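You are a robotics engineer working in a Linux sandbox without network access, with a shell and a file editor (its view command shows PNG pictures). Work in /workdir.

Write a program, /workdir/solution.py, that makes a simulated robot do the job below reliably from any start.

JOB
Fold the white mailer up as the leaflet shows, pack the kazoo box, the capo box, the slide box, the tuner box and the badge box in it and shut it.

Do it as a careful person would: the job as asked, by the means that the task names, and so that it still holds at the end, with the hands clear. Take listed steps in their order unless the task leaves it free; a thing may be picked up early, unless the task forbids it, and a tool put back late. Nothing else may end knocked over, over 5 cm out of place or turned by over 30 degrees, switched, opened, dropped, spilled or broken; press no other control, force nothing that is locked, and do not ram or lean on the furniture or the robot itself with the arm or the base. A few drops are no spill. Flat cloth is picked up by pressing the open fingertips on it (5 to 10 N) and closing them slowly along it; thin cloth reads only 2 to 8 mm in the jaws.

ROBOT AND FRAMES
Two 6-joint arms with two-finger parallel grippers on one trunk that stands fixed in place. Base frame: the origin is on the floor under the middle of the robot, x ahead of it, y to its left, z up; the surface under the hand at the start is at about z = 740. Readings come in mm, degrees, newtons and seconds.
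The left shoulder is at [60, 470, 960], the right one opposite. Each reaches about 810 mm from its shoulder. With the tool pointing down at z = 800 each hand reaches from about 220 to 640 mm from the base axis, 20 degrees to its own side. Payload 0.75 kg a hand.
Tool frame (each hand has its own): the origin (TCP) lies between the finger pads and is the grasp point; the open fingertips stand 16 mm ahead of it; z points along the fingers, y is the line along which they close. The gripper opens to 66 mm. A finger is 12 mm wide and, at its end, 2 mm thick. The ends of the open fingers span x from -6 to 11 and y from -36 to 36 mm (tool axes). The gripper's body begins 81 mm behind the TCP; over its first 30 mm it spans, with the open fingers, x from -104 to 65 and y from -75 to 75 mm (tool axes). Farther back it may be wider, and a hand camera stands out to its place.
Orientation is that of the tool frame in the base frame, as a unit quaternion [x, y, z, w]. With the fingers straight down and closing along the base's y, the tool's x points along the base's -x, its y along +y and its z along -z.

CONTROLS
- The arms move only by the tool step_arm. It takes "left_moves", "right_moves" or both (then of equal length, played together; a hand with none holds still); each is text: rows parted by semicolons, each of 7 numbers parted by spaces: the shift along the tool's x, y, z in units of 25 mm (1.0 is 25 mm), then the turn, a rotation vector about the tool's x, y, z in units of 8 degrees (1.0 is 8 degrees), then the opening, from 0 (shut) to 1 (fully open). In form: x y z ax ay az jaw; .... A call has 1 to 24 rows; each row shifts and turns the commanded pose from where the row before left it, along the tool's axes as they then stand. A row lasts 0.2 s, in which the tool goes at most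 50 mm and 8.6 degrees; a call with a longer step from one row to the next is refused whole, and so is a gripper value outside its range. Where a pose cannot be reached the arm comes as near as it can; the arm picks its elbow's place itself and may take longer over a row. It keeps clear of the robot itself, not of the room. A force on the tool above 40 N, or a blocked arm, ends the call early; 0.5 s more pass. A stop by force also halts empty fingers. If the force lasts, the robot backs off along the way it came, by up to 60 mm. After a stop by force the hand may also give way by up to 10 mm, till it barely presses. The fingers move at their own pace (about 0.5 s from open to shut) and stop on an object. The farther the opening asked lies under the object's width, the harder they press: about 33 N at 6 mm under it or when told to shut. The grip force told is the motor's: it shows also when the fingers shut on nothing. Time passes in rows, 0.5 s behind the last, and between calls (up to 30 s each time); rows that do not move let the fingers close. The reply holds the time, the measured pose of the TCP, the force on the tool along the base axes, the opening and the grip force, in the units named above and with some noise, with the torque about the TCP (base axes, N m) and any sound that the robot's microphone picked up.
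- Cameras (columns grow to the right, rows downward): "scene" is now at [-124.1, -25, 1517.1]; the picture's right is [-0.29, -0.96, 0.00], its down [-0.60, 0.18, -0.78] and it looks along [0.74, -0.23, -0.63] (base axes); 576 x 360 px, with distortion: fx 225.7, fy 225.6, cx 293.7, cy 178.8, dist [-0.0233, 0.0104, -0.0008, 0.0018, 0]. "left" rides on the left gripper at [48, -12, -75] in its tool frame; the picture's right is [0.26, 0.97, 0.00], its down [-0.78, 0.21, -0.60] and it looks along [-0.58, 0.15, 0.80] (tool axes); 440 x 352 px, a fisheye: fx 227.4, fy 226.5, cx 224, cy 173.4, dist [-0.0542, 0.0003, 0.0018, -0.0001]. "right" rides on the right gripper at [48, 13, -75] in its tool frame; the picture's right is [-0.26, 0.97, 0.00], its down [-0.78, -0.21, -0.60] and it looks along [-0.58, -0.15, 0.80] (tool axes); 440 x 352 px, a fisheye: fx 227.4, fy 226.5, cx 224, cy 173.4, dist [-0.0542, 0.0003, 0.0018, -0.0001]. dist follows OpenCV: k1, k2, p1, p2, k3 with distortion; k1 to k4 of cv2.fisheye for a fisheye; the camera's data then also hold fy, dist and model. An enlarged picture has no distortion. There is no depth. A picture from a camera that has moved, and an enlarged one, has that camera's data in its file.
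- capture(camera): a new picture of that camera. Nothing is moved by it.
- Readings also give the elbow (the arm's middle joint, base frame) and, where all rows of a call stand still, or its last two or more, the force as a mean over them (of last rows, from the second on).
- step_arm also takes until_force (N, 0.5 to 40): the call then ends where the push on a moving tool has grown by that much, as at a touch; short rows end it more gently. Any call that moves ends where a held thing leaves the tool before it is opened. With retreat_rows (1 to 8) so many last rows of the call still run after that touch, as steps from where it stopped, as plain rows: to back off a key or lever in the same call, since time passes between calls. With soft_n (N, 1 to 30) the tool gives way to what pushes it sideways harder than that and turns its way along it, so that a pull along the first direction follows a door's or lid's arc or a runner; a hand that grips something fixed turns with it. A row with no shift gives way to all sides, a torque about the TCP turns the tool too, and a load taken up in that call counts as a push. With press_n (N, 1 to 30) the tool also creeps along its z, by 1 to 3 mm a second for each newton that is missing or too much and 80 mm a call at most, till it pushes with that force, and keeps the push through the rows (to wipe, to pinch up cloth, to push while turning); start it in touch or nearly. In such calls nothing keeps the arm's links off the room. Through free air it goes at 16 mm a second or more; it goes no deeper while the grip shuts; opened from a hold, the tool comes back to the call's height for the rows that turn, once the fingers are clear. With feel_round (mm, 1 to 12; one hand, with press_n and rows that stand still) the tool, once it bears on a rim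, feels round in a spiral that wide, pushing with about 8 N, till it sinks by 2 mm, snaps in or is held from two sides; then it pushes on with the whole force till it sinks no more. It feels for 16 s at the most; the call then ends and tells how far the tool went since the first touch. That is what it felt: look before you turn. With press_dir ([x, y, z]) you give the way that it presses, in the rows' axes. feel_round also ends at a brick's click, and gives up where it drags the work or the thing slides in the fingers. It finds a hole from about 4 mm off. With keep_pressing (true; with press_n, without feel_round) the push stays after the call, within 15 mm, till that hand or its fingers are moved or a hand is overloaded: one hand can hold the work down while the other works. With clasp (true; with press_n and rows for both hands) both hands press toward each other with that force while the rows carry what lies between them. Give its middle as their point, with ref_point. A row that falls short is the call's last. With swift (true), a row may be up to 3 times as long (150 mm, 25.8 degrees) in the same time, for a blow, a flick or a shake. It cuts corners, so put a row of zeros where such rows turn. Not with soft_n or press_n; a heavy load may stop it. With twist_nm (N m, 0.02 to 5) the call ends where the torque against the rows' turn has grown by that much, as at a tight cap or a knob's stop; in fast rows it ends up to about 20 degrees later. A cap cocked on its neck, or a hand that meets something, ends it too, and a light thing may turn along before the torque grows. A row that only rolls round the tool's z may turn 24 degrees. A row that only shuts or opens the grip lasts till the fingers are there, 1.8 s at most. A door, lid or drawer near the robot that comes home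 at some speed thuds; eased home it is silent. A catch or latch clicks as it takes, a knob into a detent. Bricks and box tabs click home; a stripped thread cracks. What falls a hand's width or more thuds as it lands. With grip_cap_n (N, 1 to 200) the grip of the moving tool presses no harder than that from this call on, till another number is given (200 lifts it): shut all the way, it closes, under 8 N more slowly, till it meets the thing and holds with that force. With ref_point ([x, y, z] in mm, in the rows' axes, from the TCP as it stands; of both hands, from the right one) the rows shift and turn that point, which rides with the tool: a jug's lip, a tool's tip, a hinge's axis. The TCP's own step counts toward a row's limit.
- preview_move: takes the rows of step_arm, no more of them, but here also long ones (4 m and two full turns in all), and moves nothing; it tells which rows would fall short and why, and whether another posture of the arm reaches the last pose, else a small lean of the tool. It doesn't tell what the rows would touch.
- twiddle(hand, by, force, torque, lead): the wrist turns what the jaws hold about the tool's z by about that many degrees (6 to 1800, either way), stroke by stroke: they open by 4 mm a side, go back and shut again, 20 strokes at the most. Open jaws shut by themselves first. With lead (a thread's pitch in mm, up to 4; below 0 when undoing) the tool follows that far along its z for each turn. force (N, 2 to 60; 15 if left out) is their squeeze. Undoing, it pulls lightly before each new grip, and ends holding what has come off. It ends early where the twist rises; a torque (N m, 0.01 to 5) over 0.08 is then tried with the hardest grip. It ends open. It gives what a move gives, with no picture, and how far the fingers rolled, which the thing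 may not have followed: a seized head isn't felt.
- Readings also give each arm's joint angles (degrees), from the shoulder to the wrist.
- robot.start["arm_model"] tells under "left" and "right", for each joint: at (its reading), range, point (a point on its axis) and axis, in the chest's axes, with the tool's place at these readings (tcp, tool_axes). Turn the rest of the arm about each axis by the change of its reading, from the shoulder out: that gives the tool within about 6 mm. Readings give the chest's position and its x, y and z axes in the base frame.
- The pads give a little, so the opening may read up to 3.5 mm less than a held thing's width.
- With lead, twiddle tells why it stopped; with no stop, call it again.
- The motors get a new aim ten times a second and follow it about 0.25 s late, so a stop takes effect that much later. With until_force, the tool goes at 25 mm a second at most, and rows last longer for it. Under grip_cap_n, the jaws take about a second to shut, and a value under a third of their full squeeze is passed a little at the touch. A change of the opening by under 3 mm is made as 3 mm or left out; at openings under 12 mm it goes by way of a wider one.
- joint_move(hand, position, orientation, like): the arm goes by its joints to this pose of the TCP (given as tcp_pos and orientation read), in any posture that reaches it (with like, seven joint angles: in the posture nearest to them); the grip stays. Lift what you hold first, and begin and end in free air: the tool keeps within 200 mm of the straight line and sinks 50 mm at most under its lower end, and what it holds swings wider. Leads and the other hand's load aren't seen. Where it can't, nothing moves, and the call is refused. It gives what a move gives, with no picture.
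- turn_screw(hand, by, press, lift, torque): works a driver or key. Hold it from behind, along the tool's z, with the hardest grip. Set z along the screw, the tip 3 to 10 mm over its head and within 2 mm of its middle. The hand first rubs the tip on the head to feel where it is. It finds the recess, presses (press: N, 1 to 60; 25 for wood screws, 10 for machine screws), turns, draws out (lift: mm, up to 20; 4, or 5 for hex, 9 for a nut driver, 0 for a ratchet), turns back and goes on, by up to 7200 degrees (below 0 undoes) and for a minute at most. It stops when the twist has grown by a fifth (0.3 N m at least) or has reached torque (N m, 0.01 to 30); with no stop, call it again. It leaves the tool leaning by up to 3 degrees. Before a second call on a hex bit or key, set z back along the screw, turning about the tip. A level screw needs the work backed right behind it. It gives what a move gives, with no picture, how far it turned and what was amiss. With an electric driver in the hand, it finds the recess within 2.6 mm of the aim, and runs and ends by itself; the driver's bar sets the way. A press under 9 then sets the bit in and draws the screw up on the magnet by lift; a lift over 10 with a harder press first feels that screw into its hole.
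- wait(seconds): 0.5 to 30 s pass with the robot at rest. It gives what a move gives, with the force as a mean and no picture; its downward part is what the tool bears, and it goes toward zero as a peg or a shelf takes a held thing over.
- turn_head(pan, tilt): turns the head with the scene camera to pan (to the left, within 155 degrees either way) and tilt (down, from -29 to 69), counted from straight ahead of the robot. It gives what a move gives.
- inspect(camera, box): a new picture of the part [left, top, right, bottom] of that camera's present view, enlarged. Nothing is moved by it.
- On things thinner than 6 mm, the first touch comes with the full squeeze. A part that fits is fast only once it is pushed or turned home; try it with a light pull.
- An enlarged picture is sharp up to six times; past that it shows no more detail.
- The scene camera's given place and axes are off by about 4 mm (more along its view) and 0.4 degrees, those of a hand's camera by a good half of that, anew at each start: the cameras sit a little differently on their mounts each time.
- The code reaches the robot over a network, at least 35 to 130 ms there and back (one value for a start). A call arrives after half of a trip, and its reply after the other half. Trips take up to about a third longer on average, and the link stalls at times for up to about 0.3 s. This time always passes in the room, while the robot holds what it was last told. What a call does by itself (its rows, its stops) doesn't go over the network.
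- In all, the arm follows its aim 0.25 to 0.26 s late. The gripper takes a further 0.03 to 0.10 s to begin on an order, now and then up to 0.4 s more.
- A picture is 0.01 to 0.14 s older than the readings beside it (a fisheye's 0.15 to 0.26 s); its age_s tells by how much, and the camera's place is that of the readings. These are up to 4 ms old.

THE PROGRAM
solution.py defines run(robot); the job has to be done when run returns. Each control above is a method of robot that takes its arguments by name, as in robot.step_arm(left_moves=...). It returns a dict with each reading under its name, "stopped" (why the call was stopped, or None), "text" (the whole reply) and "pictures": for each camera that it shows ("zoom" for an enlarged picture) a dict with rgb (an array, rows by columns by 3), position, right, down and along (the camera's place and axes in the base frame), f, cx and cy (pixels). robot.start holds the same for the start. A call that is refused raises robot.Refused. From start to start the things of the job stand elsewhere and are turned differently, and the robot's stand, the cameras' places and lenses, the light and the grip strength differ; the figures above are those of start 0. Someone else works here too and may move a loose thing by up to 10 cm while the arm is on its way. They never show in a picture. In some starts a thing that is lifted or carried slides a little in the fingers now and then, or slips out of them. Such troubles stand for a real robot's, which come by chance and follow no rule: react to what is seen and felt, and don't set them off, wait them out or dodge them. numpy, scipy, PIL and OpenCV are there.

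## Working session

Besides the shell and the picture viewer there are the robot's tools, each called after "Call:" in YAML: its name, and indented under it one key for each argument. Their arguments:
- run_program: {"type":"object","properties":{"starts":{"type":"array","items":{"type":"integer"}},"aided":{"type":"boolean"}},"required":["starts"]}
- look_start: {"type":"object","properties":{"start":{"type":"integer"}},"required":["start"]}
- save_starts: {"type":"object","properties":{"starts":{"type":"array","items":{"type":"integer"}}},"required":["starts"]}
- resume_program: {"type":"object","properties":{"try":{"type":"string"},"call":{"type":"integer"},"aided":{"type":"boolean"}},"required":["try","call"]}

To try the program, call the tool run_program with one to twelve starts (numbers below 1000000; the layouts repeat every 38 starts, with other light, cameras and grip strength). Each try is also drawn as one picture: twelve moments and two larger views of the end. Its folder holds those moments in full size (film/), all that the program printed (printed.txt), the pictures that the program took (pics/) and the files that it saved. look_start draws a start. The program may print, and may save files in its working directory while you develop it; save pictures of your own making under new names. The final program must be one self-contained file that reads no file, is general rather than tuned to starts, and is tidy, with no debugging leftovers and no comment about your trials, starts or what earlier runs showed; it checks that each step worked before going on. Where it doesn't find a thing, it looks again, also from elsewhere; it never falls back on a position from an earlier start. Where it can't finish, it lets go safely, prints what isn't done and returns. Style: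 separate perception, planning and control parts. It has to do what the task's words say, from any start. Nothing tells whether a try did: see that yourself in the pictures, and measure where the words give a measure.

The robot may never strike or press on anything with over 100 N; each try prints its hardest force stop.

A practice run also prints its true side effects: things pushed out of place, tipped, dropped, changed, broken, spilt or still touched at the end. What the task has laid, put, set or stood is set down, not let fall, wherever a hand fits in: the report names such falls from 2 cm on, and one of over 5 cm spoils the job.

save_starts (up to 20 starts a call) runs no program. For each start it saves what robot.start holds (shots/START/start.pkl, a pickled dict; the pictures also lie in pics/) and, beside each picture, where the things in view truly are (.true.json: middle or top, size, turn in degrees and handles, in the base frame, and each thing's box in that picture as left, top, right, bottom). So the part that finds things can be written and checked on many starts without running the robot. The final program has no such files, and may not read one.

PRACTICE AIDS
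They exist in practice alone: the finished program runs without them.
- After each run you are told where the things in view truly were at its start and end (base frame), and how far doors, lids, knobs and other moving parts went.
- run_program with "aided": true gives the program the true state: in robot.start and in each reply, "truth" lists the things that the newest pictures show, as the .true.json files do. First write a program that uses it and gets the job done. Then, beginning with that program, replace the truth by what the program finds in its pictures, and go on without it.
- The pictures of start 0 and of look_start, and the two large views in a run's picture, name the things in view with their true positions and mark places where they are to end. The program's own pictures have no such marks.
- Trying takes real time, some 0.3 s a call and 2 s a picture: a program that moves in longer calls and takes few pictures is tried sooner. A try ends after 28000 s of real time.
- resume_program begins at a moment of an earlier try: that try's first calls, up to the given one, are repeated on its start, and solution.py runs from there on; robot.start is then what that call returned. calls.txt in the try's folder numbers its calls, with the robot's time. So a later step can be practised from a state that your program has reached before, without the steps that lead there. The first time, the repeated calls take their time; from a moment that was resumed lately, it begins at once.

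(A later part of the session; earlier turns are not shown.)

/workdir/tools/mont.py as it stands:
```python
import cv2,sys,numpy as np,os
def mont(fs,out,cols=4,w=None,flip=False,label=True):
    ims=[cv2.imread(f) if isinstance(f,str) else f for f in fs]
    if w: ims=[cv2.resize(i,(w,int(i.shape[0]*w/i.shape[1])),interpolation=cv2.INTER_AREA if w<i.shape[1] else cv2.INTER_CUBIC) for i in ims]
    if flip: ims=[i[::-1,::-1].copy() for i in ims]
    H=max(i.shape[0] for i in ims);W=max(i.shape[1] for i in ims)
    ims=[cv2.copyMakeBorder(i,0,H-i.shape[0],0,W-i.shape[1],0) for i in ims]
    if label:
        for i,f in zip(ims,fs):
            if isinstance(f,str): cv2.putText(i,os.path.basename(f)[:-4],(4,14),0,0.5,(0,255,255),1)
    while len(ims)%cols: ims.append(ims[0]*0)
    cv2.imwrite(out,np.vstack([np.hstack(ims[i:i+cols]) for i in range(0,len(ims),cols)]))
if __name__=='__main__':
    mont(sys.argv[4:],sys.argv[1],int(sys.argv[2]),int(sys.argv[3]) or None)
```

```bash
cd /workdir; sed -n 335,475p src/e2_strokes.py; sed -n 1,174p src/c_mailer.py | grep -n -A32 "^class Mailer"
```

```text
        """The inner fingertip at the foot of the inner wall, and the outer finger against the top of the front wall."""
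        return self.at(9, 11, lean, 9 * cosd(lean) + 44 * sind(lean))

    def keys(self):
        return [self.at(*step) for step in self.HOVER + self.DRAW[::2]] + [self.astride(14, 100), self.wedged(20)]


class TopPress(Stroke):
    """The shut fingertips press on top of the double wall, which drives its tabs home in their slots."""
    variants = [(along, lean, sign) for lean in (0, 8) for along in (0, 40, -40) for sign in (1, -1)]

    def at(self, z):
        along, lean, sign = self.variant
        return self.base @ hinge_frame('front wall') @ pointing(np.array([7, along, z]), leaning(lean, -X), sign * Y)

    def keys(self):
        return [self.at(120), self.at(52)]


class Clamp(Stroke):
    """The left hand holds the tray down by its near wall."""
    hand, variants = LEFT, [1]

    def at(self, depth, back=0):
        return self.base @ pointing(np.array([SIDE_X, -35 - back, 53.5 - depth]), leaning(42, Y), X)

    def keys(self):
        return [self.at(-70, 30), self.at(20), self.at(-40, 120)]


class EarFlatten(Stroke):
    """Sweeps a back ear flat against its side wall, so that it springs back to a right angle."""
    variants = [-1]
    OVERBEND = 184

    def __init__(self, side, angle):
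        self.side, self.name, self.wall, self.angle = SIDES[side], f'{side} back ear', f'{side} wall', angle

    def at(self, angle, up=0):
        point = apply(folded(self.name, {self.wall: 89, self.name: angle}), [self.side * 156.8, EAR_Y + 40, -8])
        return self.base @ pointing(point + up * Z, leaning(15, -Y), self.variant * X, TIP - 18 * Z)

    def keys(self):
        return [self.at(self.angle - 16, 70)] + [self.at(a) for a in np.linspace(self.angle - 16, self.OVERBEND, 3)]


class LidLift(Stroke):
    """Pinches the tuck flap and swings the lid up by it, which creases the back wall."""
    variants = [(sign, lean) for lean in (0, 15, 30, 40) for sign in (1, -1)]
    TOP, RELEASE = 95, 33

    def __init__(self, angles):
        self.flap, self.start = angles['flap'], angles['back wall']

    def at(self, angle, depth=18):
        sign, lean = self.variant
        angles = {'back wall': min(angle, 90), 'lid': max(angle - 90, 0), 'flap': self.flap - 12 * min(angle / 70, 1)}
        tension = folded('back wall', {'back wall': angle})[:3, 1] * 2 * min(angle / 20, 1)
        return self.base @ shift(*tension) @ folded('flap', angles) @ pointing(
            np.array([0, FLAP_Y + FLAP_LENGTH - depth, CARD / 2]), -X * sind(lean) - Y * cosd(lean), sign * Z)

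    def keys(self):
        return [self.at(0, -55)] + [self.at(a) for a in (0, 25, 50, 65, 78, 90, self.TOP + 3)]


class LidPush(Stroke):
    """The right fingers push the lid over from behind; in the end they part, and one of them backs up the tray.

    Steps are (back wall angle, lid angle, distance along the lid, lean of the hand, distance off the lid).
    """
    ALONG, HEEL = 12, 38
    RAISE = [(35, 2, 145, 70), (50, 4, 145, 66), (62, 6, 140, 62), (80, 8, 120, 60)]
    BEND, LOWER = [(88, 14, 70, 58), (91, 28, 60, 45)], [(92, 50, 58, 25), (91, 60, 55, 20)]

    def at(self, wall, lid, distance, lean, off=0, opening=0):
        point = apply(folded('lid', {'back wall': wall, 'lid': lid}), [self.ALONG, LID_Y + distance, -off])
        return self.base @ pointing(point, leaning(lean, -Y), self.variant * leaning(90 + lean, -Y),
                                    fingertip(self.variant, opening))

    def astride(self, lid):
        """The open hand with one fingertip on the lid and the other against the back wall."""
        distances = span(40, 70, 0.25)
        on_lid = apply(folded('lid', {'back wall': 90, 'lid': lid}), grid([0], LID_Y + distances, [0]))
        ahead = on_lid - [0, BACK_Y + 2, self.HEEL]
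        i = np.abs(norm(ahead) - FULL_OPENING - 1).argmin()
        return self.at(90, lid, distances[i], atand(ahead[i, 2], -ahead[i, 1]), opening=FULL_OPENING)

    def felt_at(self, pose):
        """Takes the back wall to be where the rear fingertip has met it."""
        heel = apply(inverse(self.base) @ pose, fingertip(-self.variant, FULL_OPENING))
        self.base = self.base @ shift(y=heel[1] - BACK_Y - 2)

    def plan(self, wall, lid):
        """The poses of the approach, and the parts of the sweep. A creased lid is pushed at its hinge first."""
        if lid > LID_CREASED:
            wall = max(wall, 45)
            approach = [(wall, lid, 90, 60, 70), (wall, lid, 20, 60, 35), (wall, lid, 6, 60, 10)]
            sweep = [[(a, lid, 6, 60) for a in span(wall, 92, 10)], [(92, lid, 30, 45), *self.LOWER]]
        else:
            approach = [(wall, lid, 270, 70, 20), (wall, lid, 215, 70, 30), (wall, lid, 145, 70, 15)]
            sweep = [[step for step in self.RAISE if step[0] > min(wall + lid, 79)], self.BEND, self.LOWER]
        approach = [self.at(*step) for step in approach]
        return [shift(z=60) @ approach[0], *approach], [[self.at(*step) for step in part] for part in sweep]

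    def keys(self):
        approach, sweep = self.plan(30, 0)
        lowering = [self.astride(60), self.astride(82), shift(z=70) @ self.astride(82)]
        return approach + [part[-1] for part in sweep] + lowering


class FlapTuck(Stroke):
    """The shut left fingers back up the tray, steer the tuck flap in behind the front wall and press the lid home.

    Steps are (lid angle, flap angle, distance down the flap).
    """
    hand, variants = LEFT, [1]
    STEER = [(60, 110, 26), (68, 112, 25), (74, 116, 24), (78, 116, 21), (82, 100, 14)]

    def point(self, y, z):
        return self.base @ pointing(np.array([LidPush.ALONG, y, z]), leaning(48, Y), X, TIP + 3 * X)

    def at(self, lid, flap, distance, off=0):
        angles = {'back wall': 90, 'lid': lid, 'flap': flap}
        point = apply(folded('flap', angles), [LidPush.ALONG, FLAP_Y + distance, -off])
        return self.base @ pointing(point, leaning(52, Y), X, TIP + 3 * X)

    def felt_at(self, pose):
        """Takes the front wall to be where the fingertips have met it."""
        self.base = self.base @ shift(y=apply(inverse(self.base) @ pose, TIP + 3 * X)[1] - FRONT_Y + 2)

    def keys(self):
        return [self.point(-150, 110), self.point(-95, 30), self.point(-150, 50), self.at(60, 60, 26, 25),
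                self.at(*self.STEER[0]), self.at(*self.STEER[-1]), self.point(-58, 53)]


class Packing(Stroke):
    """Stands for putting things anywhere in the tray."""

    def keys(self):
        return [self.base @ pointing(np.array([x, y, z]), -Z, self.variant * X)
                for x, y in ((-68, 5), (62, -32), (62, 38)) for z in (9, 85)]
112:class Mailer:
113-    place: np.ndarray       # x, y, yaw
114-    angles: dict = field(default_factory=lambda: {name: 0.0 for name in PANELS if name != 'base'})
115-
116-    @property
117-    def pose(self):
118-        return lying(self.place)
119-
120-    def lid_gap(self):
121-        """The degrees that the lid lacks of lying level on the tray."""
122-        return 180 - self.angles['back wall'] - self.angles['lid']
123-
124-    def flap_is_in(self):
125-        """The lower the lid, the flatter a tuck flap that has stayed outside would have to lie."""
126-        return self.angles['flap'] > np.interp(self.lid_gap(), (2, 10), (45, 76))
127-
128-    def is_shut(self):
129-        return self.lid_gap() < 1.7 and self.flap_is_in()
130-
131-
132-def rest_angle(overbend):
133-    """The angle to which a hinge springs back."""
134-    return 0.56 * (overbend - 14)
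135-
136-
137-@dataclass
138-class Item:
139-    name: str
140-    size: tuple
141-    tint: tuple
142-    slot: tuple             # where it goes in the mailer, its long side along y
143-
144-
```

```bash
cd /workdir/tools; export OMP_NUM_THREADS=1 PYTHONPATH=$PYTHONPATH:.; python3 - <<'E'
import cv2,numpy as np
D='/workdir/runs/127_start101/pics/'
ims=[]
for k in (1180,1384,1393,1413,1414,1418,1441,1442,1844):
    im=cv2.resize(cv2.imread(D+f'{k}_zoom.png'),(480,300)); cv2.putText(im,str(k),(5,20),0,.6,(0,255,255),2); ims.append(im)
cv2.imwrite('/workdir/view/a.png',np.vstack([np.hstack(ims[i:i+3]) for i in (0,3,6)]))
E
```

```text
(no output)
```

View /workdir/view/a.png

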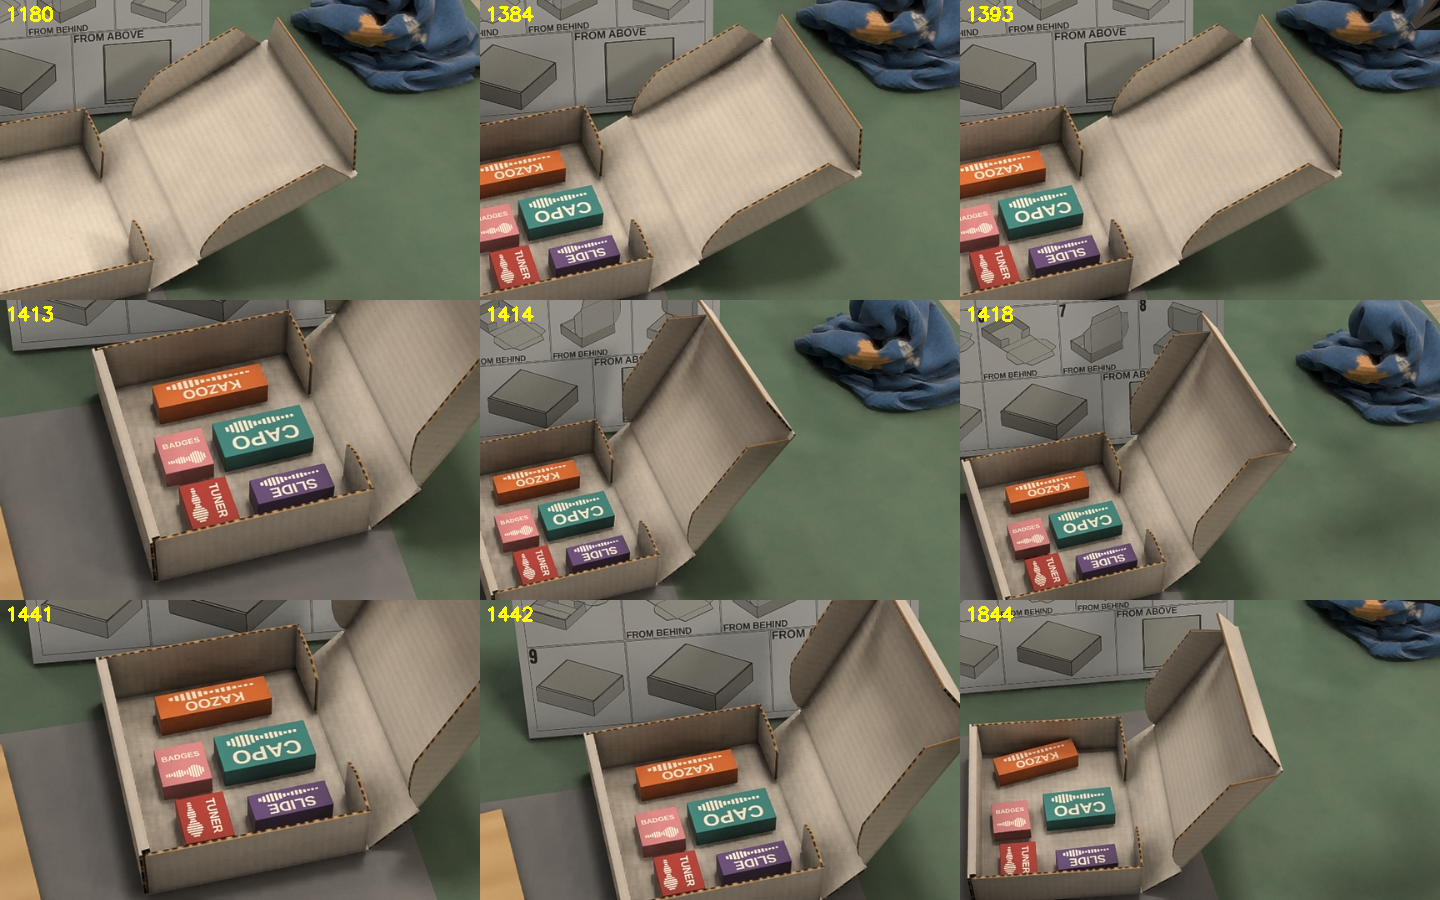

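```bash
cd /workdir; cat tools/S.py; cat src/z_dev.py | head -150; sed -n 1,294p src/d2_tracking.py
```

```text
"""from S import *: everything in src, plus helpers"""
import sys,glob,os,pickle,json,time
for _f in sorted(glob.glob('/workdir/src/*.py')): exec(compile(open(_f).read(),_f,'exec'),globals())
from mont import mont
np.set_printoptions(suppress=True,linewidth=200,precision=1)
def start(s):
    d=pickle.load(open(f'/workdir/shots/{s}/start.pkl','rb')); T={}
    for c in ('left','right','scene'):
        for t in json.load(open(f'/workdir/shots/{s}/pics/000_{c}.true.json'))['things']: T[t['name']]=t
    return d,T
def pic(f):
    p=json.load(open(f[:-3]+'json')); p['rgb']=cv2.imread(f)[...,::-1].copy(); return p
def dots(im,uv,c=(0,0,255),k=1):
    for u in np.reshape(uv,(-1,2)):
        if np.isfinite(u).all() and abs(u).max()<1e4: cv2.circle(im,(int(round(((u[0]+.5)*k-.5)*8)),int(round(((u[1]+.5)*k-.5)*8))),5,c,-1,cv2.LINE_AA,3)
def show_survey(shot,place,sv,label):
    im=(255*(top_view(shot)/255)**.7).astype('u1')[...,::-1].copy()
    for m,c in ((sv.table,(255,255,0)),(sv.clutter,(0,0,255)),(sv.board,(255,0,0)),(map_mask(apply(lying(place),np.c_[BLANK_OUTLINE,np.zeros(len(BLANK_OUTLINE))])),(255,0,255))):
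        im[m&~ndimage.binary_erosion(m)]=c
    f=apply(lying(sv.leaflet),LEAFLET_FACE); o=shot.pose[:3,3]; f=o+(f-o)*((740-o[2])/(f[:,2:]-o[2]))
    cv2.polylines(im,[map_cells(f)[:,::-1].astype('i4')],True,(0,255,255))
    im=im[230:20:-1,335:15:-1].copy(); cv2.putText(im,str(label),(5,20),0,.6,(255,255,0),2); return im
sys.modules['<run_path>']=sys.modules[__name__]
def picmap(D):
    calls=[int(l.split()[0]) for l in open(D+'calls.txt') if l.split()[-1] in('capture','inspect')]; fs=sorted(glob.glob(D+'pics/*.png'),key=lambda f:int(os.path.basename(f).split('_')[0]))
    fs=[f for f in fs if not os.path.basename(f).startswith('000')]; return dict(zip(calls[::-1],fs[::-1]))
def layout(s):
    o=pickle.load(open('/workdir/tools/sv.pkl','rb'))[s]; return o['place'].copy(),Survey(o['table'],o['clutter'],o['board'],o['leaflet']),o
CUBE_CORNERS = grid(*[(-0.5, 0.5)] * 3)
import pickle, os, time, copy, traceback
def wrap(angle, period=360):
    return (angle + period / 2) % period - period / 2
np.set_printoptions(suppress=True, linewidth=200, precision=1)
DEV = {'cal': '', 'finds': [], 'n': 0, 'truth': {}, 'when': {}, 'log': [], 'offset': None, 'verbose': 1, 'use_truth': False, 'stop': None}
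_call = Rig.call
def _counted(self, name, **k):
    DEV['n'] += 1
    r = _call(self, name, **k)
    for p in (r.get('pictures') or {}).values(): p['call'] = DEV['n']
    for t in r.get('truth') or []:
        DEV['truth'][t['name']] = t; DEV['when'][t['name']] = DEV['n']
    if r.get('stopped') and 'left the tool' not in r['stopped'] or 'out of reach' in r.get('text', ''):
        say('STOP call', DEV['n'], (r.get('stopped') or [l for l in r['text'].split('\n') if 'out of reach' in l][0])[:110])
    if r.get('heard'): note('heard', DEV['n'], r['heard'])
    return r
Rig.call = _counted
def note(*a):
    with open('notes.txt', 'a') as f: print(*a, file=f)
def say(*a):
    print(*a); note(*a)

def picklable():
    import sys, types
    m = types.ModuleType('<run_path>'); m.__dict__.update(globals()); sys.modules['<run_path>'] = m

def bend(m, name):
    if name == 'lid': return m.angles[name] + max(m.angles['back wall'] - 90, 0)
    return m.angles[name] + (m.angles['inner wall'] if name == 'wall top' else 0)
Mailer.bend = bend
def truth_name(n):
    n = n.replace('near', 'right').replace('far', 'left')
    return 'white mailer ' + {'right wall': 'right side', 'left wall': 'left side', 'flap': 'lid flap'}.get(n, n.replace('wing', 'lid wing'))
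HINGES = [n for n in PANELS if n != 'base']
CEN = {n: np.r_[(np.min(PANELS[n].outline, 0) + np.max(PANELS[n].outline, 0)) / 2, 1.5] for n in HINGES}
def true_mailer(w, since):
    T = DEV['truth']; fresh = lambda n: DEV['when'].get(n, -1) > since
    for n in HINGES:
        if not fresh(truth_name(n)) and (n in w.doubt.former or truth_name(n) not in T):
            w.zoom([apply(w.mailer.pose @ folded(n, w.mailer.angles), CEN[n])], 0)
    A = {n: T.get(truth_name(n), {}).get('now', 0.) for n in HINGES}; m = T['white mailer']; place = np.array([*m['centre'][:2], m['yaw'] % 360])
    ns = [n for n in HINGES if fresh(truth_name(n)) and n not in ('inner wall',)]
    if len(ns) > 2 and not m['tilt']:
        P = np.array([apply(folded(n, A), CEN[n])[:2] for n in ns] + [[0, 0]]); Q = np.array([T[truth_name(n)]['centre'][:2] for n in ns] + [place[:2]])
        p, q = P - P.mean(0), Q - Q.mean(0); y = atand((p[:, 0] * q[:, 1] - p[:, 1] * q[:, 0]).sum(), (p * q).sum())
        place[2] += np.clip(wrap(y - place[2]), -.5, .5)
    return Mailer(place, A), m['tilt'], [n for n in HINGES if not fresh(truth_name(n))]
SHORT = {n: ''.join(k[0] for k in n.split()) + ('g' if 'wing' in n else '') for n in HINGES}; SHORT['front wall'] = 'FW'; SHORT['flap'] = 'fl'
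def brief(m, old=None):
    return '(%.0f,%.0f,%.1f) ' % tuple(m.place) + ' '.join('%s=%.0f' % (SHORT[n], a) for n, a in m.angles.items() if abs(a - (old.angles[n] if old else 0)) > 1.5)
_look = Workshop.look; _shots = Workshop.mailer_shots
def _logged_shots(w, *a, **k):
    s = _shots(w, *a, **k); DEV['shots'] = s; return s
Workshop.mailer_shots = _logged_shots
def arms_now(w): return {h: (a.kinematics, w.rig.joints(h), w.rig.opening(h)) for h, a in w.rig.arms.items()}
def dev_look(w):
    since = DEV['n']; e = dict(expected=copy.deepcopy(w.mailer), doubt=copy.deepcopy(w.doubt), corr=w.correction, arms=arms_now(w), white=w.white, latched=w.rig.clicks >= TABS)
    doubt, lost, flag = w.doubt, None, False
    try: flag = _look(w)
    except Setback as s: lost = s
    e['seen'] = copy.deepcopy(w.mailer); after = w.doubt
    e['calls'] = [s.picture['call'] for s in DEV['shots']]; old = DEV.get('last'); msg = 'LOST ' if lost else '' if flag else 'unclear '
    if DEV['n'] - since > 2: msg += 'x%d ' % (DEV['n'] - since)
    if DEV['truth']:
        w.doubt = doubt; m, tilt, stale = true_mailer(w, since); w.doubt = after
        if DEV['offset'] is None: DEV['offset'] = lying(DEV['first']) @ inverse(lying(m.place)) if norm((DEV['first'] - m.place)[:2]) < 15 else np.eye(4)
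        m.place = place_of(DEV['offset'] @ m.pose); e.update(truth=m, tilt=tilt, stale=stale, items={i.name: DEV['truth'].get(i.name) for i in ITEMS})
        d = {SHORT[n]: round(w.mailer.bend(n) - m.bend(n)) for n in HINGES if abs(w.mailer.bend(n) - m.bend(n)) > (9 if 'ear' in n else 4) and n not in stale and n != 'inner wall' and not (n == 'wall top' and 'inner wall' in stale)}
        dp = w.mailer.place - m.place
        if d or norm(dp[:2]) > 2.5 or abs(dp[2]) > 1: msg += 'ERR %s %s' % (dp, d)
        if DEV['use_truth']: w.mailer = copy.deepcopy(m)
        msg += ' tilt %d' % tilt if tilt else ''
    note('  look', e['calls'][0], brief(e.get('truth', w.mailer), old), msg); DEV['last'] = copy.deepcopy(e.get('truth', w.mailer))
    with open('looks.pkl', 'ab') as f: pickle.dump(e, f)
    if lost: raise lost
    return flag
Workshop.look = dev_look
_hand = Workshop.look_from_hand
def dev_hand(w, name, former):
    e = dict(name=name, former=former, expected=copy.deepcopy(w.mailer), arm=copy.deepcopy(w.rig.arms[RIGHT]), reply={k: v for k, v in w.rig.reply.items() if k not in ('pictures', 'truth')}, call=DEV['n'] + 1)
    _hand(w, name, former); e['truth'] = DEV['last']
    note('  hand', e['call'], name, '%.0f -> %.0f' % (e['expected'].angles[name], w.mailer.angles[name]), 'true %.0f' % DEV['last'].angles[name] if DEV['truth'] else '')
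    with open('hands.pkl', 'ab') as f: pickle.dump(e, f)
Workshop.look_from_hand = dev_hand
_locate = Packer.locate; _find = BoxFinder.find
def dev_find(f, known):
    r = _find(f, known); DEV['finds'].append(dict(call=f.shot.picture['call'], pose=f.shot.pose, merit=r[1], box=r[0])); return r
BoxFinder.find = dev_find
def dev_locate(w, item, hand=None):
    e = dict(item=item.name, expected=copy.deepcopy(w.boxes.get(item.name)), mailer=copy.deepcopy(w.mailer), corr=w.correction, since=DEV['n'], boxes=copy.deepcopy(w.boxes), arms=arms_now(w), hand=hand, white=w.white, whites={h: a.camera_white for h, a in w.rig.arms.items()})
    msg, lost, DEV['finds'] = '', None, []
    try: e['seen'] = copy.deepcopy(_locate(w, item, hand))
    except Setback as s: lost = s
    e['until'] = DEV['n']; e['finds'] = DEV['finds']; t = DEV['truth'].get(item.name)
    if t:
        lo, hi = t['foot_top_z']; size = np.array(item.size, float)
        if abs(hi - lo - size[1]) < abs(hi - lo - size[2]) - 1 and t['tilt'] > 45: size = size[[0, 2, 1]]
        b = Box(item, (DEV['offset'] if DEV['offset'] is not None else np.eye(4)) @ lying([*t['centre'][:2], t['yaw']], lo), size); e['truth'] = b
        if 'seen' in e: msg = 'err %.1f %s' % (b.distance_from(e['seen']), (e['seen'].pose - b.pose)[:3, 3]) + ' stale' * (DEV['when'][item.name] <= e['since'])
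        msg += ' tilt %d' % t['tilt'] if t['tilt'] else ''
    b = w.boxes.get(item.name); note('  box', e['since'] + 1, item.name, hand or '', 'LOST' if lost else np.r_[place_of(b.pose), b.pose[2, 3]].round(), ' '.join('%.2f' % f['merit'] for f in e['finds']), msg)
    with open('boxes.pkl', 'ab') as f: pickle.dump(e, f)
    if lost: raise lost
    return b
Packer.locate = dev_locate
_unmoved = Packer.last_look
def dev_unmoved(w, box, hand):
    DEV['finds'] = []
    try: return _unmoved(w, box, hand)
    finally:
        f = DEV['finds'][0]; note('  low', f['call'], '%.2f' % f['merit'], f['box'] and ('%.1f' % f['box'].distance_from(box), (f['box'].pose - box.pose)[:3, 3]))
Packer.last_look = dev_unmoved
_pick = Packer.pick_up
def dev_pick(w, box, t):
    note('  pick', box.item.name, t.hand, 'lean %.0f' % np.degrees(np.arccos(-t.grasp[2, 2])), 'to', place_of(t.goal), 'tray' if t.into_tray else 'relay'); _pick(w, box, t)
Packer.pick_up = dev_pick
_slide = Packer.slide_box
def dev_slide(w, box, t):
    note('  pick', box.item.name, t.hand, 'lean S%.0f' % np.degrees(np.arccos(-t.grasp[2, 2])), 'to', place_of(t.goal), 'slide'); _slide(w, box, t)
Packer.slide_box = dev_slide
_around = Workshop.look_around
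def dev_around(w):
    _around(w); DEV['first'] = w.mailer.place.copy()
Workshop.look_around = dev_around

def logged(cls, name):
    f = getattr(cls, name)
    def g(w, *a, **k):
        n = DEV['n']; r = f(w, *a, **k); return r
    def h(w, *a, **k):
        note(name, *[x for x in a if isinstance(x, str)], *[x.place for x in a if isinstance(x, Move)], '@%d' % DEV['n'], 't=%.0f' % w.rig.reply['t']); return f(w, *a, **k)
    setattr(cls, name, h)
for _n in ('move_mailer', 'fold', 'fold_ear', 'roll_front_wall', 'tuck_in', 'latch', 'raise_back_wall', 'pack_next', 'lift_lid', 'close_lid', 'tuck_flap', 'press_lid', 'reopen_lid', 'let_go'): logged(Job, _n)
_touch = Rig.touch_down
def dev_touch(rig, h, f, at):
    n = DEV['n']; r = _touch(rig, h, f, at); note('  touch rise %.1f push %.0f reads %.0f in %d' % (*r, rig.reply[h + '_contact_force'][2], DEV['n'] - n)); return r
Rig.touch_down = dev_touch
_level = Folding.level
def dev_level(w, *a):
    r = _level(w, *a); note('  level', r[0]); return r
Folding.level = dev_level
_cal = Workshop.calibrate
def dev_cal(w, h):
    c = _cal(w, h); note('calibrated', h, c, w.rig.arms[h].kinematics.offsets, '@%d' % DEV['n'], DEV['cal'], w.rig.arms[h].camera_white); return c
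_sound = ArmCalibration.is_sound
def dev_sound(c):
    DEV['cal'] = '%d views %.2f px' % (len(c.views), np.median(np.abs(c.residuals(c.x))) if c.views else 0); return _sound(c)
ArmCalibration.is_sound = dev_sound
Workshop.calibrate = dev_cal

# ======================================================================================================
# Perception: the mailer in any state of folding
# ======================================================================================================

NAMES = list(PANELS)
LABEL_ORIGIN = np.array([170, 215])


def panel_labels():
    """A millimetre map of the flat blank that holds the number of the panel at each place, or -1."""
    labels = np.full((340, 590), -1, np.int16)
    for number, panel in enumerate(PANELS.values()):
        cv2.fillPoly(labels, [np.rint(np.array(panel.outline) + LABEL_ORIGIN)[:, ::-1].astype(np.int32)], number)
    return labels


def label_at(labels, points):
    cells = np.clip(np.rint(points[..., :2] + LABEL_ORIGIN), 0, np.array(labels.shape) - 1).astype(int)
    return labels[cells[..., 0], cells[..., 1]]


def card_samples(step):
    """Samples of all panels: their panel, flat place, outward normal, and the hinge that they lie on.

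    That hinge is 0 for samples on a cut edge and -1 for those within a face.
    """
    rims = [rim_samples(panel.outline, step, 9) for panel in PANELS.values()]
    owners = np.concatenate([np.full(len(points), number) for number, (points, _) in enumerate(rims)])
    points, outward = (np.vstack(parts) for parts in zip(*rims))
    beside, hinges = label_at(LABELS, points + 2.5 * outward), np.zeros(len(owners), int)
    for number, parent in enumerate([NAMES.index(panel.parent) for panel in PANELS.values() if panel.parent], 1):
        hinges[(owners == number) & (beside == parent) | (owners == parent) & (beside == number)] = number
    faces = grid(*[np.arange(low, 400, 7 * step ** 0.5) for low in (-146, -190)], [0])
    faces = faces[label_at(cores(11), faces) > 0]
    return (np.r_[owners, label_at(LABELS, faces)], np.r_[points, faces], np.r_[outward, 0 * faces + X],
            np.r_[hinges, [-1] * len(faces)])


def cores(size):
    """The map of labels without the panels' borders."""
    return np.where(ndimage.minimum_filter(LABELS, size) == ndimage.maximum_filter(LABELS, size), LABELS, -1)


LABELS = panel_labels()
CORES, FINE_RIMS, COARSE_RIMS = cores(3), card_samples(5), card_samples(12)


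@dataclass
class Outline:
    """Samples of the edges that a camera sees of the card, in the base frame."""
    points: np.ndarray      # on the rim of the face that shows
    tangents: np.ndarray
    cuts: np.ndarray        # the middle of the cut edge beside each point
    brown: np.ndarray       # how much of that cut edge shows, from 0 to 1
    weights: np.ndarray     # 0 where there is nothing to be seen
    on_rim: np.ndarray

    def part(self, keep):
        return Outline(*(values[keep] for values in vars(self).values()))

    def moved(self, poses):
        return Outline(apply(poses, self.points), apply(frame(poses[..., :3, :3]), self.tangents),
                       apply(poses, self.cuts), self.brown, self.weights, self.on_rim)


def panel_frames(mailer):
    return np.stack(np.broadcast_arrays(*[mailer.pose @ folded(name, mailer.angles) for name in NAMES]), -3)


def outline_of(mailer, eye, rims):
    """The outline of a mailer, whose angles may be arrays, as seen from eye."""
    owners, flat, outward, hinges = rims
    frames = panel_frames(mailer)
    own = frames[..., owners, :3, :]
    cuts = (own[..., :3] @ (flat + Z * CARD / 2)[..., None])[..., 0] + own[..., 3]
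    outward, view = (own[..., :3] @ outward[..., None])[..., 0], unit(eye - cuts)
    inner = (own[..., 2] * view).sum(-1) > 0
    facing = own[..., 2] * np.where(inner, 1, -1)[..., None]
    tangents = np.cross(outward, facing)
    bends = np.stack(np.broadcast_arrays(0, *[mailer.angles[name] for name in NAMES[1:]]), -1)[..., hinges]
    weights = np.where(hinges < 0, (facing * view).sum(-1),
                       norm(np.cross(tangents, view)) * np.where(hinges == 0, 1, 0.5 * ~inner * (bends > 25)))
    for number, local in enumerate(np.moveaxis(inverse(frames), -3, 0)):
        start, end = apply(local, cuts), apply(local, eye)[..., None, :]
        part = (CARD / 2 - start[..., 2:]) / (end - start)[..., 2:]
        weights *= (part[..., 0] < 0.004) | (label_at(CORES, start + part * (end - start)) != number)
    bared, lit = (outward * view).sum(-1) * (hinges == 0), np.clip(2.5 * outward[..., 2] + 0.5, 0, 1)
    points = cuts + facing * (CARD / 2 - 2 * np.clip(4 * bared, 0, 1) * (1 - lit))[..., None]
    return Outline(points, tangents, cuts, lit * np.clip(2.5 * bared - 0.5, 0, 1), weights, hinges >= 0)


def shadow_of(shot, centres, radii):
    """The pixels that spheres cover."""
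    mask = np.zeros(shot.rgb.shape[:2], np.uint8)
    for pixel, size in zip(shot.project(centres), radii * shot.picture['f'] / norm(centres - shot.pose[:3, 3])):
        cv2.circle(mask, tuple(np.clip(pixel, -1e4, 1e4).astype(int).tolist()), int(size), 1, -1)
    return mask


def saturated(value, half):
    return value ** 2 / (value ** 2 + half ** 2)


class CardView:
    """A picture prepared for finding the card's edges: steps from card to anything else, and brown lines."""
    BLOOM = 0.7             # pixels by which white seems to reach beyond its edge

    def __init__(self, shot, white, robot):
        self.shot, self.white, self.layers = shot, white, {}
        colours = cv2.GaussianBlur(shot.rgb, (0, 0), 0.6) / white.astype(np.float32)
        red, green, blue = np.moveaxis(np.log(colours + 0.08), 2, 0)
        warm = cv2.morphologyEx(red - blue, cv2.MORPH_OPEN, np.ones((7, 7)))
        self.line = np.maximum(red - blue - warm - 0.03, 0)
        tinges = [(green - red) / 0.07 - 0.9, np.abs(warm - 0.06) / 0.08 - 2.6, (red - green) / 0.1 - 2]
        alien = np.clip(np.max(tinges, 0), 0, 1)
        dark = (colours.max(2) < 0.45) * shadow_of(shot, *robot)
        free = 1 - cv2.dilate(cv2.morphologyEx(dark, cv2.MORPH_OPEN, np.ones((5, 5))), np.ones((7, 7)))
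        self.looks = np.dstack([np.minimum(red, blue), 2.2 * np.clip(warm, -0.2, 0.2), alien, free]).astype(np.float32)

    def layer(self, slack):
        if slack not in self.layers:
            line = cv2.dilate(self.line, np.ones((slack + 1,) * 2))
            self.layers[slack] = [cv2.GaussianBlur(image, (0, 0), 0.4 + slack / 2) for image in (self.looks, line)]
        return self.layers[slack]

    def evidence(self, outline, slack=0, offsets=None):
        """How well each sample meets its edge to within slack pixels, and whether it is in view."""
        pixels, normals = self.shot.cross_directions(outline.points, outline.tangents)
        cuts = self.shot.project(outline.cuts)
        beyond = 1.3 + slack + 2 * np.maximum(((cuts - pixels) * normals).sum(-1), 0)
        pixels = pixels + (self.BLOOM * (1 - outline.brown))[..., None] * normals
        if offsets is not None:
            pixels, cuts = (values + offsets[:, None, None] * normals for values in (pixels, cuts))
        looks, lines = self.layer(slack)
        face, inside, outside = (sample(looks, pixels + normals * reach)
                                 for reach in (-3 - slack, -1.3 - slack, beyond[..., None]))
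        change, line = (inside - outside)[..., :2], saturated(sample(lines, cuts), 0.04)
        step = saturated(norm(change) * np.where(change.sum(-1) > 0, 1, 0.45) * (1 - face[..., 2]), 0.17)
        edge = (1 - 0.5 * outline.brown) * (1.4 * step - 0.4) + outline.brown * (1.6 * line - 0.5)
        return (np.where(outline.on_rim, edge - 0.3 * face[..., 2] * (1 - line), -face[..., 2]),
                np.minimum(inside, outside)[..., 3] * self.shot.holds(pixels))


@dataclass
class Doubt:
    """How far the mailer may be from what is expected of it."""
    slack: float = 2.0
    former: dict = field(default_factory=dict)      # angles of worked hinges before the action
    vague: bool = False

    def note(self, mailer, angles, slack, vague):
        self.slack, self.vague = max(self.slack, slack), self.vague or vague
        self.former = {**{name: mailer.angles[name] for name in angles}, **self.former}


class MailerFit:
    """Fits the mailer's place and angles to pictures from one camera."""
    COUPLED = (('back wall', 'lid'), ('front wall', 'wall top'), ('wall top', 'inner wall'))

    def __init__(self, expected, doubt, rigid=()):
        self.expected, self.doubt, self.mailer = expected, doubt, expected
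        self.hinges = [name for name in expected.angles if name not in rigid]
        self.views = []

    def outline(self, samples, **changes):
        mailer = Mailer(self.mailer.place, {**self.mailer.angles, **changes})
        return outline_of(mailer, self.views[0].shot.pose[:3, 3], samples)

    def evidence(self, outline, slack=0):
        """Per sample, the weighted evidence of all pictures and the weight of what is in view."""
        values, known = np.moveaxis([view.evidence(outline, slack) for view in self.views], 1, 0)
        weights = outline.weights * np.minimum(known.sum(0), 1)
        return weights * (values * known).sum(0) / (known.sum(0) + 1e-6), weights

    def find_place(self, reach, yaws, step):
        """Searches ever finer grids of places."""
        whole = self.outline(COARSE_RIMS)
        floppy = {*self.doubt.former, *(name for name in ('back wall', 'lid') if self.mailer.angles[name] > 5)}
        whole.weights *= np.array([0.4 if floppy & set(lineage(name)) else 1 for name in NAMES])[COARSE_RIMS[0]]
        outline = whole.part(whole.weights > 0.1).moved(inverse(self.mailer.pose))
        steps = np.array([step, step, step / 3])
        counts = np.ceil([reach, reach, yaws] / steps)
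        places = self.mailer.place + grid(*[np.arange(-n, n + 1) for n in counts]) * steps
        scale = self.views[0].shot.picture['f'] / norm(self.mailer.pose[:3, 3] - self.views[0].shot.pose[:3, 3])
        while True:
            slack = 2 * int(steps[0] * scale / 3)
            merits = in_batches(lambda some: self.evidence(outline.moved(lying(some)), slack)[0].sum(1), places, 500)
            seeds = places[np.argsort(-merits)[:int(3 * steps[0])]]
            if steps[0] < 1.6:
                break
            steps = steps / 2
            places = np.unique((seeds[:, None] + grid(*[(-1, 0, 1)] * 3) * steps).reshape(-1, 3), axis=0)
        self.mailer = Mailer(seeds[0], self.mailer.angles)

    def surprise(self, name, angles):
        """What speaks against angles before the pictures are seen."""
        expected = self.expected.angles[name]
        if name in self.doubt.former:
            low, high = sorted((expected, self.doubt.former[name]))
            beyond = angles - np.clip(angles, low, high)
            return np.log1p((beyond / 12) ** 2) / 2 + np.log1p(((angles - expected) / 10) ** 2) / 6
        return np.log1p(((angles - expected) / (10 if self.doubt.vague else 3)) ** 2) / 2

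    def try_angles(self, names, rows, slack=0):
        """Takes the best row of angles. A hinge that was left alone moves only for edges that are seen."""
        leniency = 1 if set(names) & set(self.doubt.former) else 0.4
        shares = np.array([0.5 if name.endswith('ear') and name not in names else 1 for name in NAMES])[COARSE_RIMS[0]]

        def merit(some):
            values = self.evidence(self.outline(COARSE_RIMS, **dict(zip(names, some.T))), slack)[0]
            return np.maximum(values, leniency * values) @ shares - sum(map(self.surprise, names, some.T))

        best = rows[in_batches(merit, rows, 100).argmax()]
        self.mailer = Mailer(self.mailer.place, {**self.mailer.angles, **dict(zip(names, best))})

    def in_doubt(self, name):
        fit, seen, _ = (values[NAMES.index(name)] for values in self.support())
        return name in self.hinges and (name in self.doubt.former or fit < 0.15 and seen > 10)

    def find_angles(self):
        for pair in self.COUPLED:
            if set(pair) <= set(self.hinges) and any(map(self.in_doubt, pair)):
                before = [[self.mailer.angles[name] for name in pair]]
                self.try_angles(pair, np.vstack([before, grid(span(0, 100, 5), span(0, 112, 4))]), 4)
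                near = grid(span(-6, 6, 2), span(-7, 7, 1)) + [self.mailer.angles[name] for name in pair]
                self.try_angles(pair, np.vstack([before, near]))
        for name in filter(self.in_doubt, self.hinges):
            lowest = -21 if name.endswith('ear') else 0
            self.try_angles([name], np.r_[self.mailer.angles[name], span(lowest, 120, 1.5)][:, None])

    def varied(self, x):
        angles = {name: self.mailer.angles[name] + change for name, change in zip(self.hinges, x[3:])}
        return Mailer(self.mailer.place + x[:3], {**self.mailer.angles, **angles})

    def refine(self):
        """Draws place and angles to the edges that lie within a few pixels."""
        outline, offsets = self.outline(FINE_RIMS), span(-3.5, 3.5, 0.5)
        keep = (outline.weights > 0.3) & outline.on_rim
        outline, owners, traces = outline.part(keep), FINE_RIMS[0][keep], []
        flat = inverse(panel_frames(self.mailer))[owners] @ np.c_[outline.points, np.ones(len(owners))][..., None]
        for view in self.views:
            values, known = view.evidence(outline, 0, offsets)
            peak = np.maximum(values - 0.85 * values.max(0), 0) + 1e-9
            found = (values.max(0) > 0.35) & (known.min(0) > 0.5) & (values[[0, -1]].max(0) < 0.8 * values.max(0))
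            pixels, normals = view.shot.cross_directions(outline.points, outline.tangents)
            traces.append((view.shot, found, pixels + normals * (offsets @ peak / peak.sum(0))[:, None], normals))

        def residuals(x):
            points = (panel_frames(self.varied(x))[owners] @ flat)[:, :3, 0]
            return np.concatenate([((shot.project(points) - pixels) * normals).sum(1)[found]
                                   for shot, found, pixels, normals in traces])

        loose = [name in self.doubt.former or abs(self.mailer.angles[name] - self.expected.angles[name]) > 2
                 for name in self.hinges]
        self.mailer = self.varied(robust_fit(residuals, np.r_[4, 4, 2, np.where(loose, 2, 0.25)], 0.6, rounds=3))

    def solve(self, views):
        self.views = views
        self.find_place(self.doubt.slack + 4, self.doubt.slack / 3 + 1, 3 if self.doubt.slack < 8 else 6)
        for _ in range(2):
            self.find_angles()
            self.refine()

    def solve_angles(self, view):
        self.views = [view]
        self.find_angles()
        self.refine()
        self.refine()

    def search(self, view):
        """Looks for the expected shape far and wide."""
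        self.views, self.mailer = [view], self.expected
        self.find_place(132, 36, 12)

    def support(self):
        """Per panel: the mean evidence along its rim, and how many mm of the rim are in view and face the camera."""
        outline = self.outline(FINE_RIMS)
        values, seen, facing = (5 * np.bincount(FINE_RIMS[0], each * outline.on_rim)
                                for each in (*self.evidence(outline), outline.weights))
        return values / (seen + 5), seen, facing

    def framed(self):
        points = apply(self.mailer.pose, shell(self.mailer.angles, rims_only=True))
        return np.any([view.shot.holds(view.shot.project(points)) for view in self.views], 0).mean() > 0.85

    def found(self):
        fit, seen, _ = self.support()
        return fit @ seen > max(0.25 * seen.sum(), 150)

    def clear(self):
        """Whether the panels that have been worked on are well in view."""
        fit, seen, facing = self.support()
        good = (facing < 40) | (seen > 0.45 * facing) & (fit > 0.1)
        return all(good[NAMES.index(name)] for name in self.hinges if name in self.doubt.former)
```

```bash
cd /workdir/tools; ls ../runs/127_start101/pics | grep png | sort -n | awk -F_ '$1>700 && $1<1182' | tr '\n' ' ' | sed 's/.png//g; s/_zoom//g' | cut -c1-1800
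```

```text
709 710 713 714 736 737 738_right 754 755 756_right 770 771 772_right 788 789 790_right 803 804 805_right 808 809 832 833 836 837 838 839 842 843 853 854 856 857 883 884 887 888 890 891 918 919 921 922 925 926 936 937 939 940 965 966 968 969 971 972 998 999 1015 1016 1032 1033 1035 1036 1058 1059 1061 1062 1064 1065 1090 1091 1106 1107 1122 1123 1137 1138 1142 1143 1150 1151 1179 1180 1181 
```

```bash
cd /workdir/tools; python3 - <<'E'
import cv2,numpy as np
D='/workdir/runs/127_start101/pics/'
ims=[]
for k in (972,999,1016,1033,1036,1059,1065,1091,1107,1123,1138,1143):
    im=cv2.resize(cv2.imread(D+f'{k}_zoom.png'),(448,280)); cv2.putText(im,str(k),(5,20),0,.6,(0,255,255),2); ims.append(im)
cv2.imwrite('/workdir/view/a.png',np.vstack([np.hstack(ims[i:i+3]) for i in (0,3,6,9)]))
E
```

```text
(no output)
```

View /workdir/view/a.png

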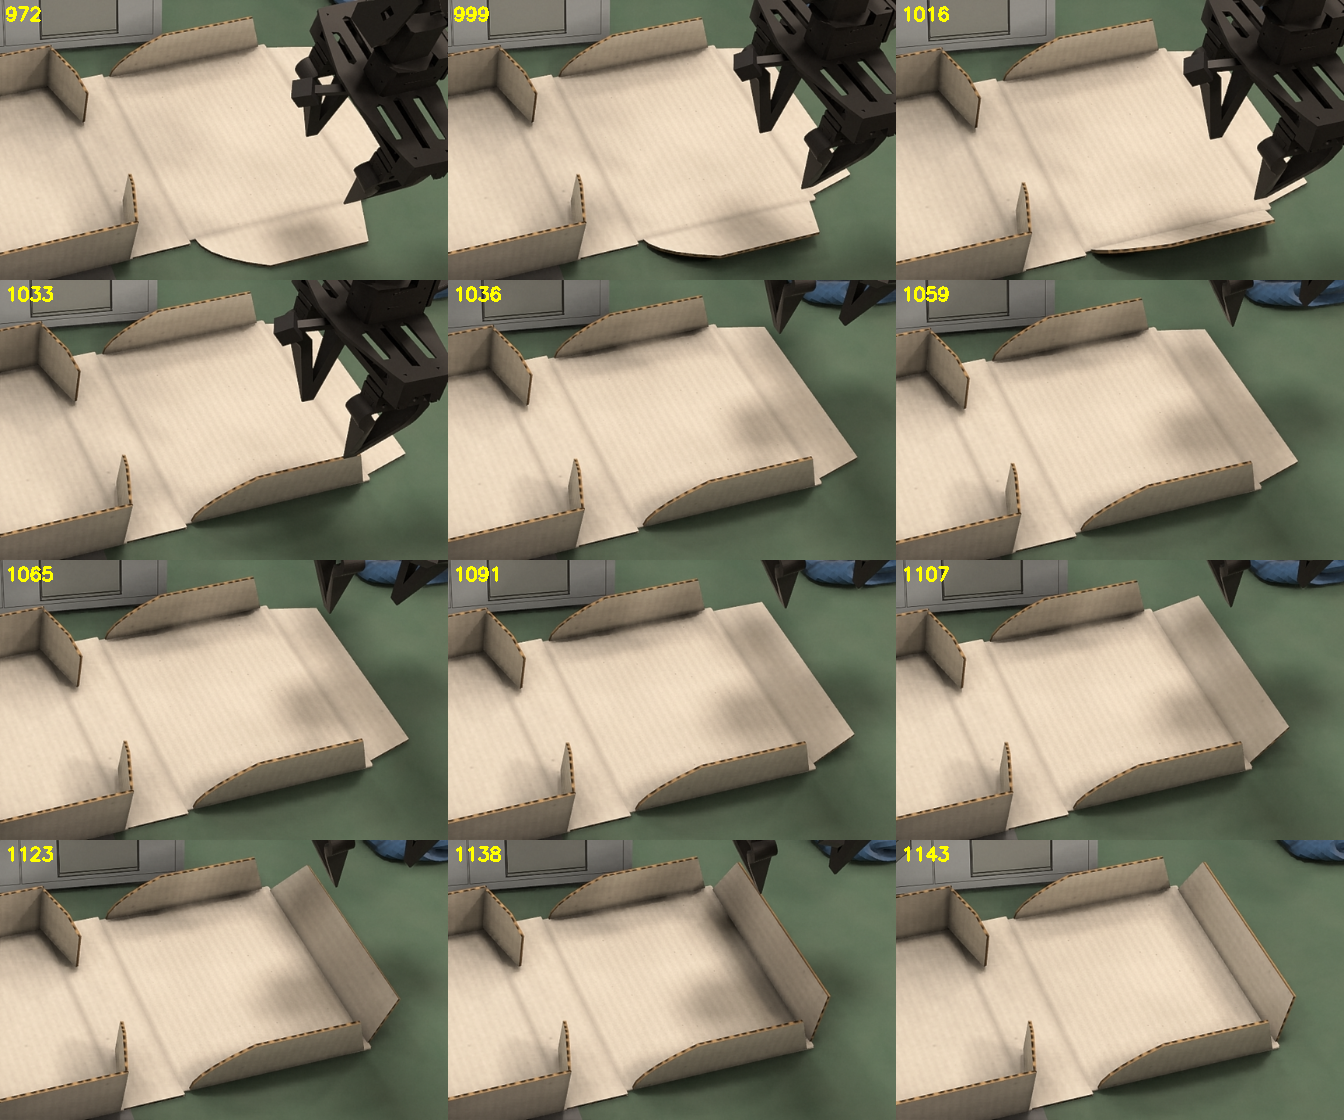

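```bash
cd /workdir/tools; export OMP_NUM_THREADS=1 PYTHONPATH=$PYTHONPATH:.; grep -n "def level_scene_camera" -A32 ../src/d1_pictures.py; grep -n "^class Shot" -A40 ../src/d1_pictures.py; grep -n "def card_white" -A14 ../src/*.py;  ls ../runs/127_start101/pics | grep png | sort -n | head -12
```

```text
199:def level_scene_camera(shot, place):
200-    """The blank's exact place, and the correction of the scene camera's pose that lays it on the table."""
201-    camera, share = fit_camera(shot, shot.pose, lying(place), (16, 10, 6, 4, 3))
202-    sighting = trace_blank(shot, camera, lying(place), 3)
203-
204-    def residuals(x):
205-        return sighting.misfit(lying(place) @ inverse(lying(place + x[6:9])) @ shot.pose @ nudge(x), x[9])
206-
207-    x = np.zeros(10)
208-    for softness in (30, 3, 0.5):
209-        x = robust_fit(residuals, [3, 3, 5, 0.5, 0.5, 0.5, 100, 100, 30, 0.5], softness, x)
210-    return place + x[6:9], nudge(x), share
211-
212-
213-class ArmCalibration:
214-    """Finds an arm's joint offsets from what its hand camera sees of the flat blank."""
215-    SPREAD = [3] * 6 + [5] * 3 + [2.5] * 3 + [0.4] * 3 + [0.4]
216-
217-    def __init__(self, hand, blank):
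218-        self.hand, self.blank = hand, blank
219-        self.x = np.zeros(len(self.SPREAD))     # joint offsets, displacement, the camera's seat, bloom
220-        self.views, self.sightings = [], []
221-
222-    @property
223-    def kinematics(self):
224-        return Kinematics(self.hand, self.x[:6].copy(), self.x[6:9].copy())
225-
226-    def camera(self, x, q, mount):
227-        return Kinematics(self.hand, x[:6], x[6:9]).pose(q) @ mount @ nudge(x[9:15])
228-
229-    def add(self, shot, q, mount):
230-        """Takes in a picture, if the blank is found in it."""
231-        camera = aim_at_blank(shot, self.camera(self.x, q, mount), self.blank.pose)
18:class Shot:
19-    """A picture with its lens and the best known pose of its camera."""
20-
21-    def __init__(self, picture, correction=np.eye(4)):
22-        self.picture = picture
23-        self.rgb = picture['rgb'].astype(np.float32)
24-        self.pose = stated_pose(picture) @ correction
25-        self.size = np.array(self.rgb.shape[1::-1])
26-
27-    def project(self, points, pose=None):
28-        """Pixels of points, as seen from the camera's pose or from other poses."""
29-        lens = self.picture
30-        x, y, z = np.moveaxis(apply(inverse(self.pose if pose is None else pose), points), -1, 0)
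31-        if lens.get('model') == 'fisheye':
32-            r = np.hypot(x, y) + 1e-9
33-            angle = np.arctan2(r, z)
34-            scale = angle * np.polyval([*lens['dist'][3::-1], 1], angle ** 2) / r
35-            a, b = x * scale, y * scale
36-        else:
37-            a, b = x / np.maximum(z, 1), y / np.maximum(z, 1)
38-            if lens.get('model') == 'radial':
39-                k1, k2, p1, p2, k3 = lens['dist']
40-                r2 = a * a + b * b
41-                scale = np.polyval([k3, k2, k1, 1], r2)
42-                a, b = (a * scale + 2 * p1 * a * b + p2 * (r2 + 2 * a * a),
43-                        b * scale + 2 * p2 * a * b + p1 * (r2 + 2 * b * b))
44-        return np.stack([lens['f'] * a + lens['cx'], lens.get('fy', lens['f']) * b + lens['cy']], -1)
45-
46-    def holds(self, pixels, border=3):
47-        return ((pixels > border) & (pixels < self.size - 1 - border)).all(-1)
48-
49-    def cross_directions(self, points, tangents, pose=None):
50-        """Pixels of points on edges, and the unit normals of those edges in the picture."""
51-        pixels = self.project(points, pose)
52-        along = unit(self.project(points + tangents, pose) - pixels)
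53-        return pixels, along[..., ::-1] * [1, -1]
54-
55-
56-class EdgeMap:
57-    """How clearly a picture shows an edge of a given direction at each pixel, from 0 to 1."""
58-    DIRECTIONS = 12
../src/d1_pictures.py:88:def card_white(shot, mailer):
../src/d1_pictures.py-89-    """The colour of the well lit card in a picture."""
../src/d1_pictures.py-90-    pixels = shot.project(apply(mailer.pose, shell(mailer.angles)))
../src/d1_pictures.py-91-    if not shot.holds(pixels).any():
../src/d1_pictures.py-92-        raise Setback('the mailer is out of view')
../src/d1_pictures.py-93-    return np.percentile(sample(shot.rgb, pixels[shot.holds(pixels)]), 70, axis=0)
../src/d1_pictures.py-94-
../src/d1_pictures.py-95-
../src/d1_pictures.py-96-def in_batches(function, rows, size=2000):
../src/d1_pictures.py-97-    return np.concatenate([function(rows[i:i + size]) for i in range(0, len(rows), size)])
../src/d1_pictures.py-98-
../src/d1_pictures.py-99-
../src/d1_pictures.py-100-# ======================================================================================================
../src/d1_pictures.py-101-# Perception: the flat blank, which also serves to calibrate the cameras and arms
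../src/d1_pictures.py-102-# ======================================================================================================
000_left.png
000_right.png
000_scene.png
011_scene.png
012_zoom.png
013_zoom.png
018_right.png
022_right.png
027_right.png
031_right.png
035_right.png
038_right.png
```

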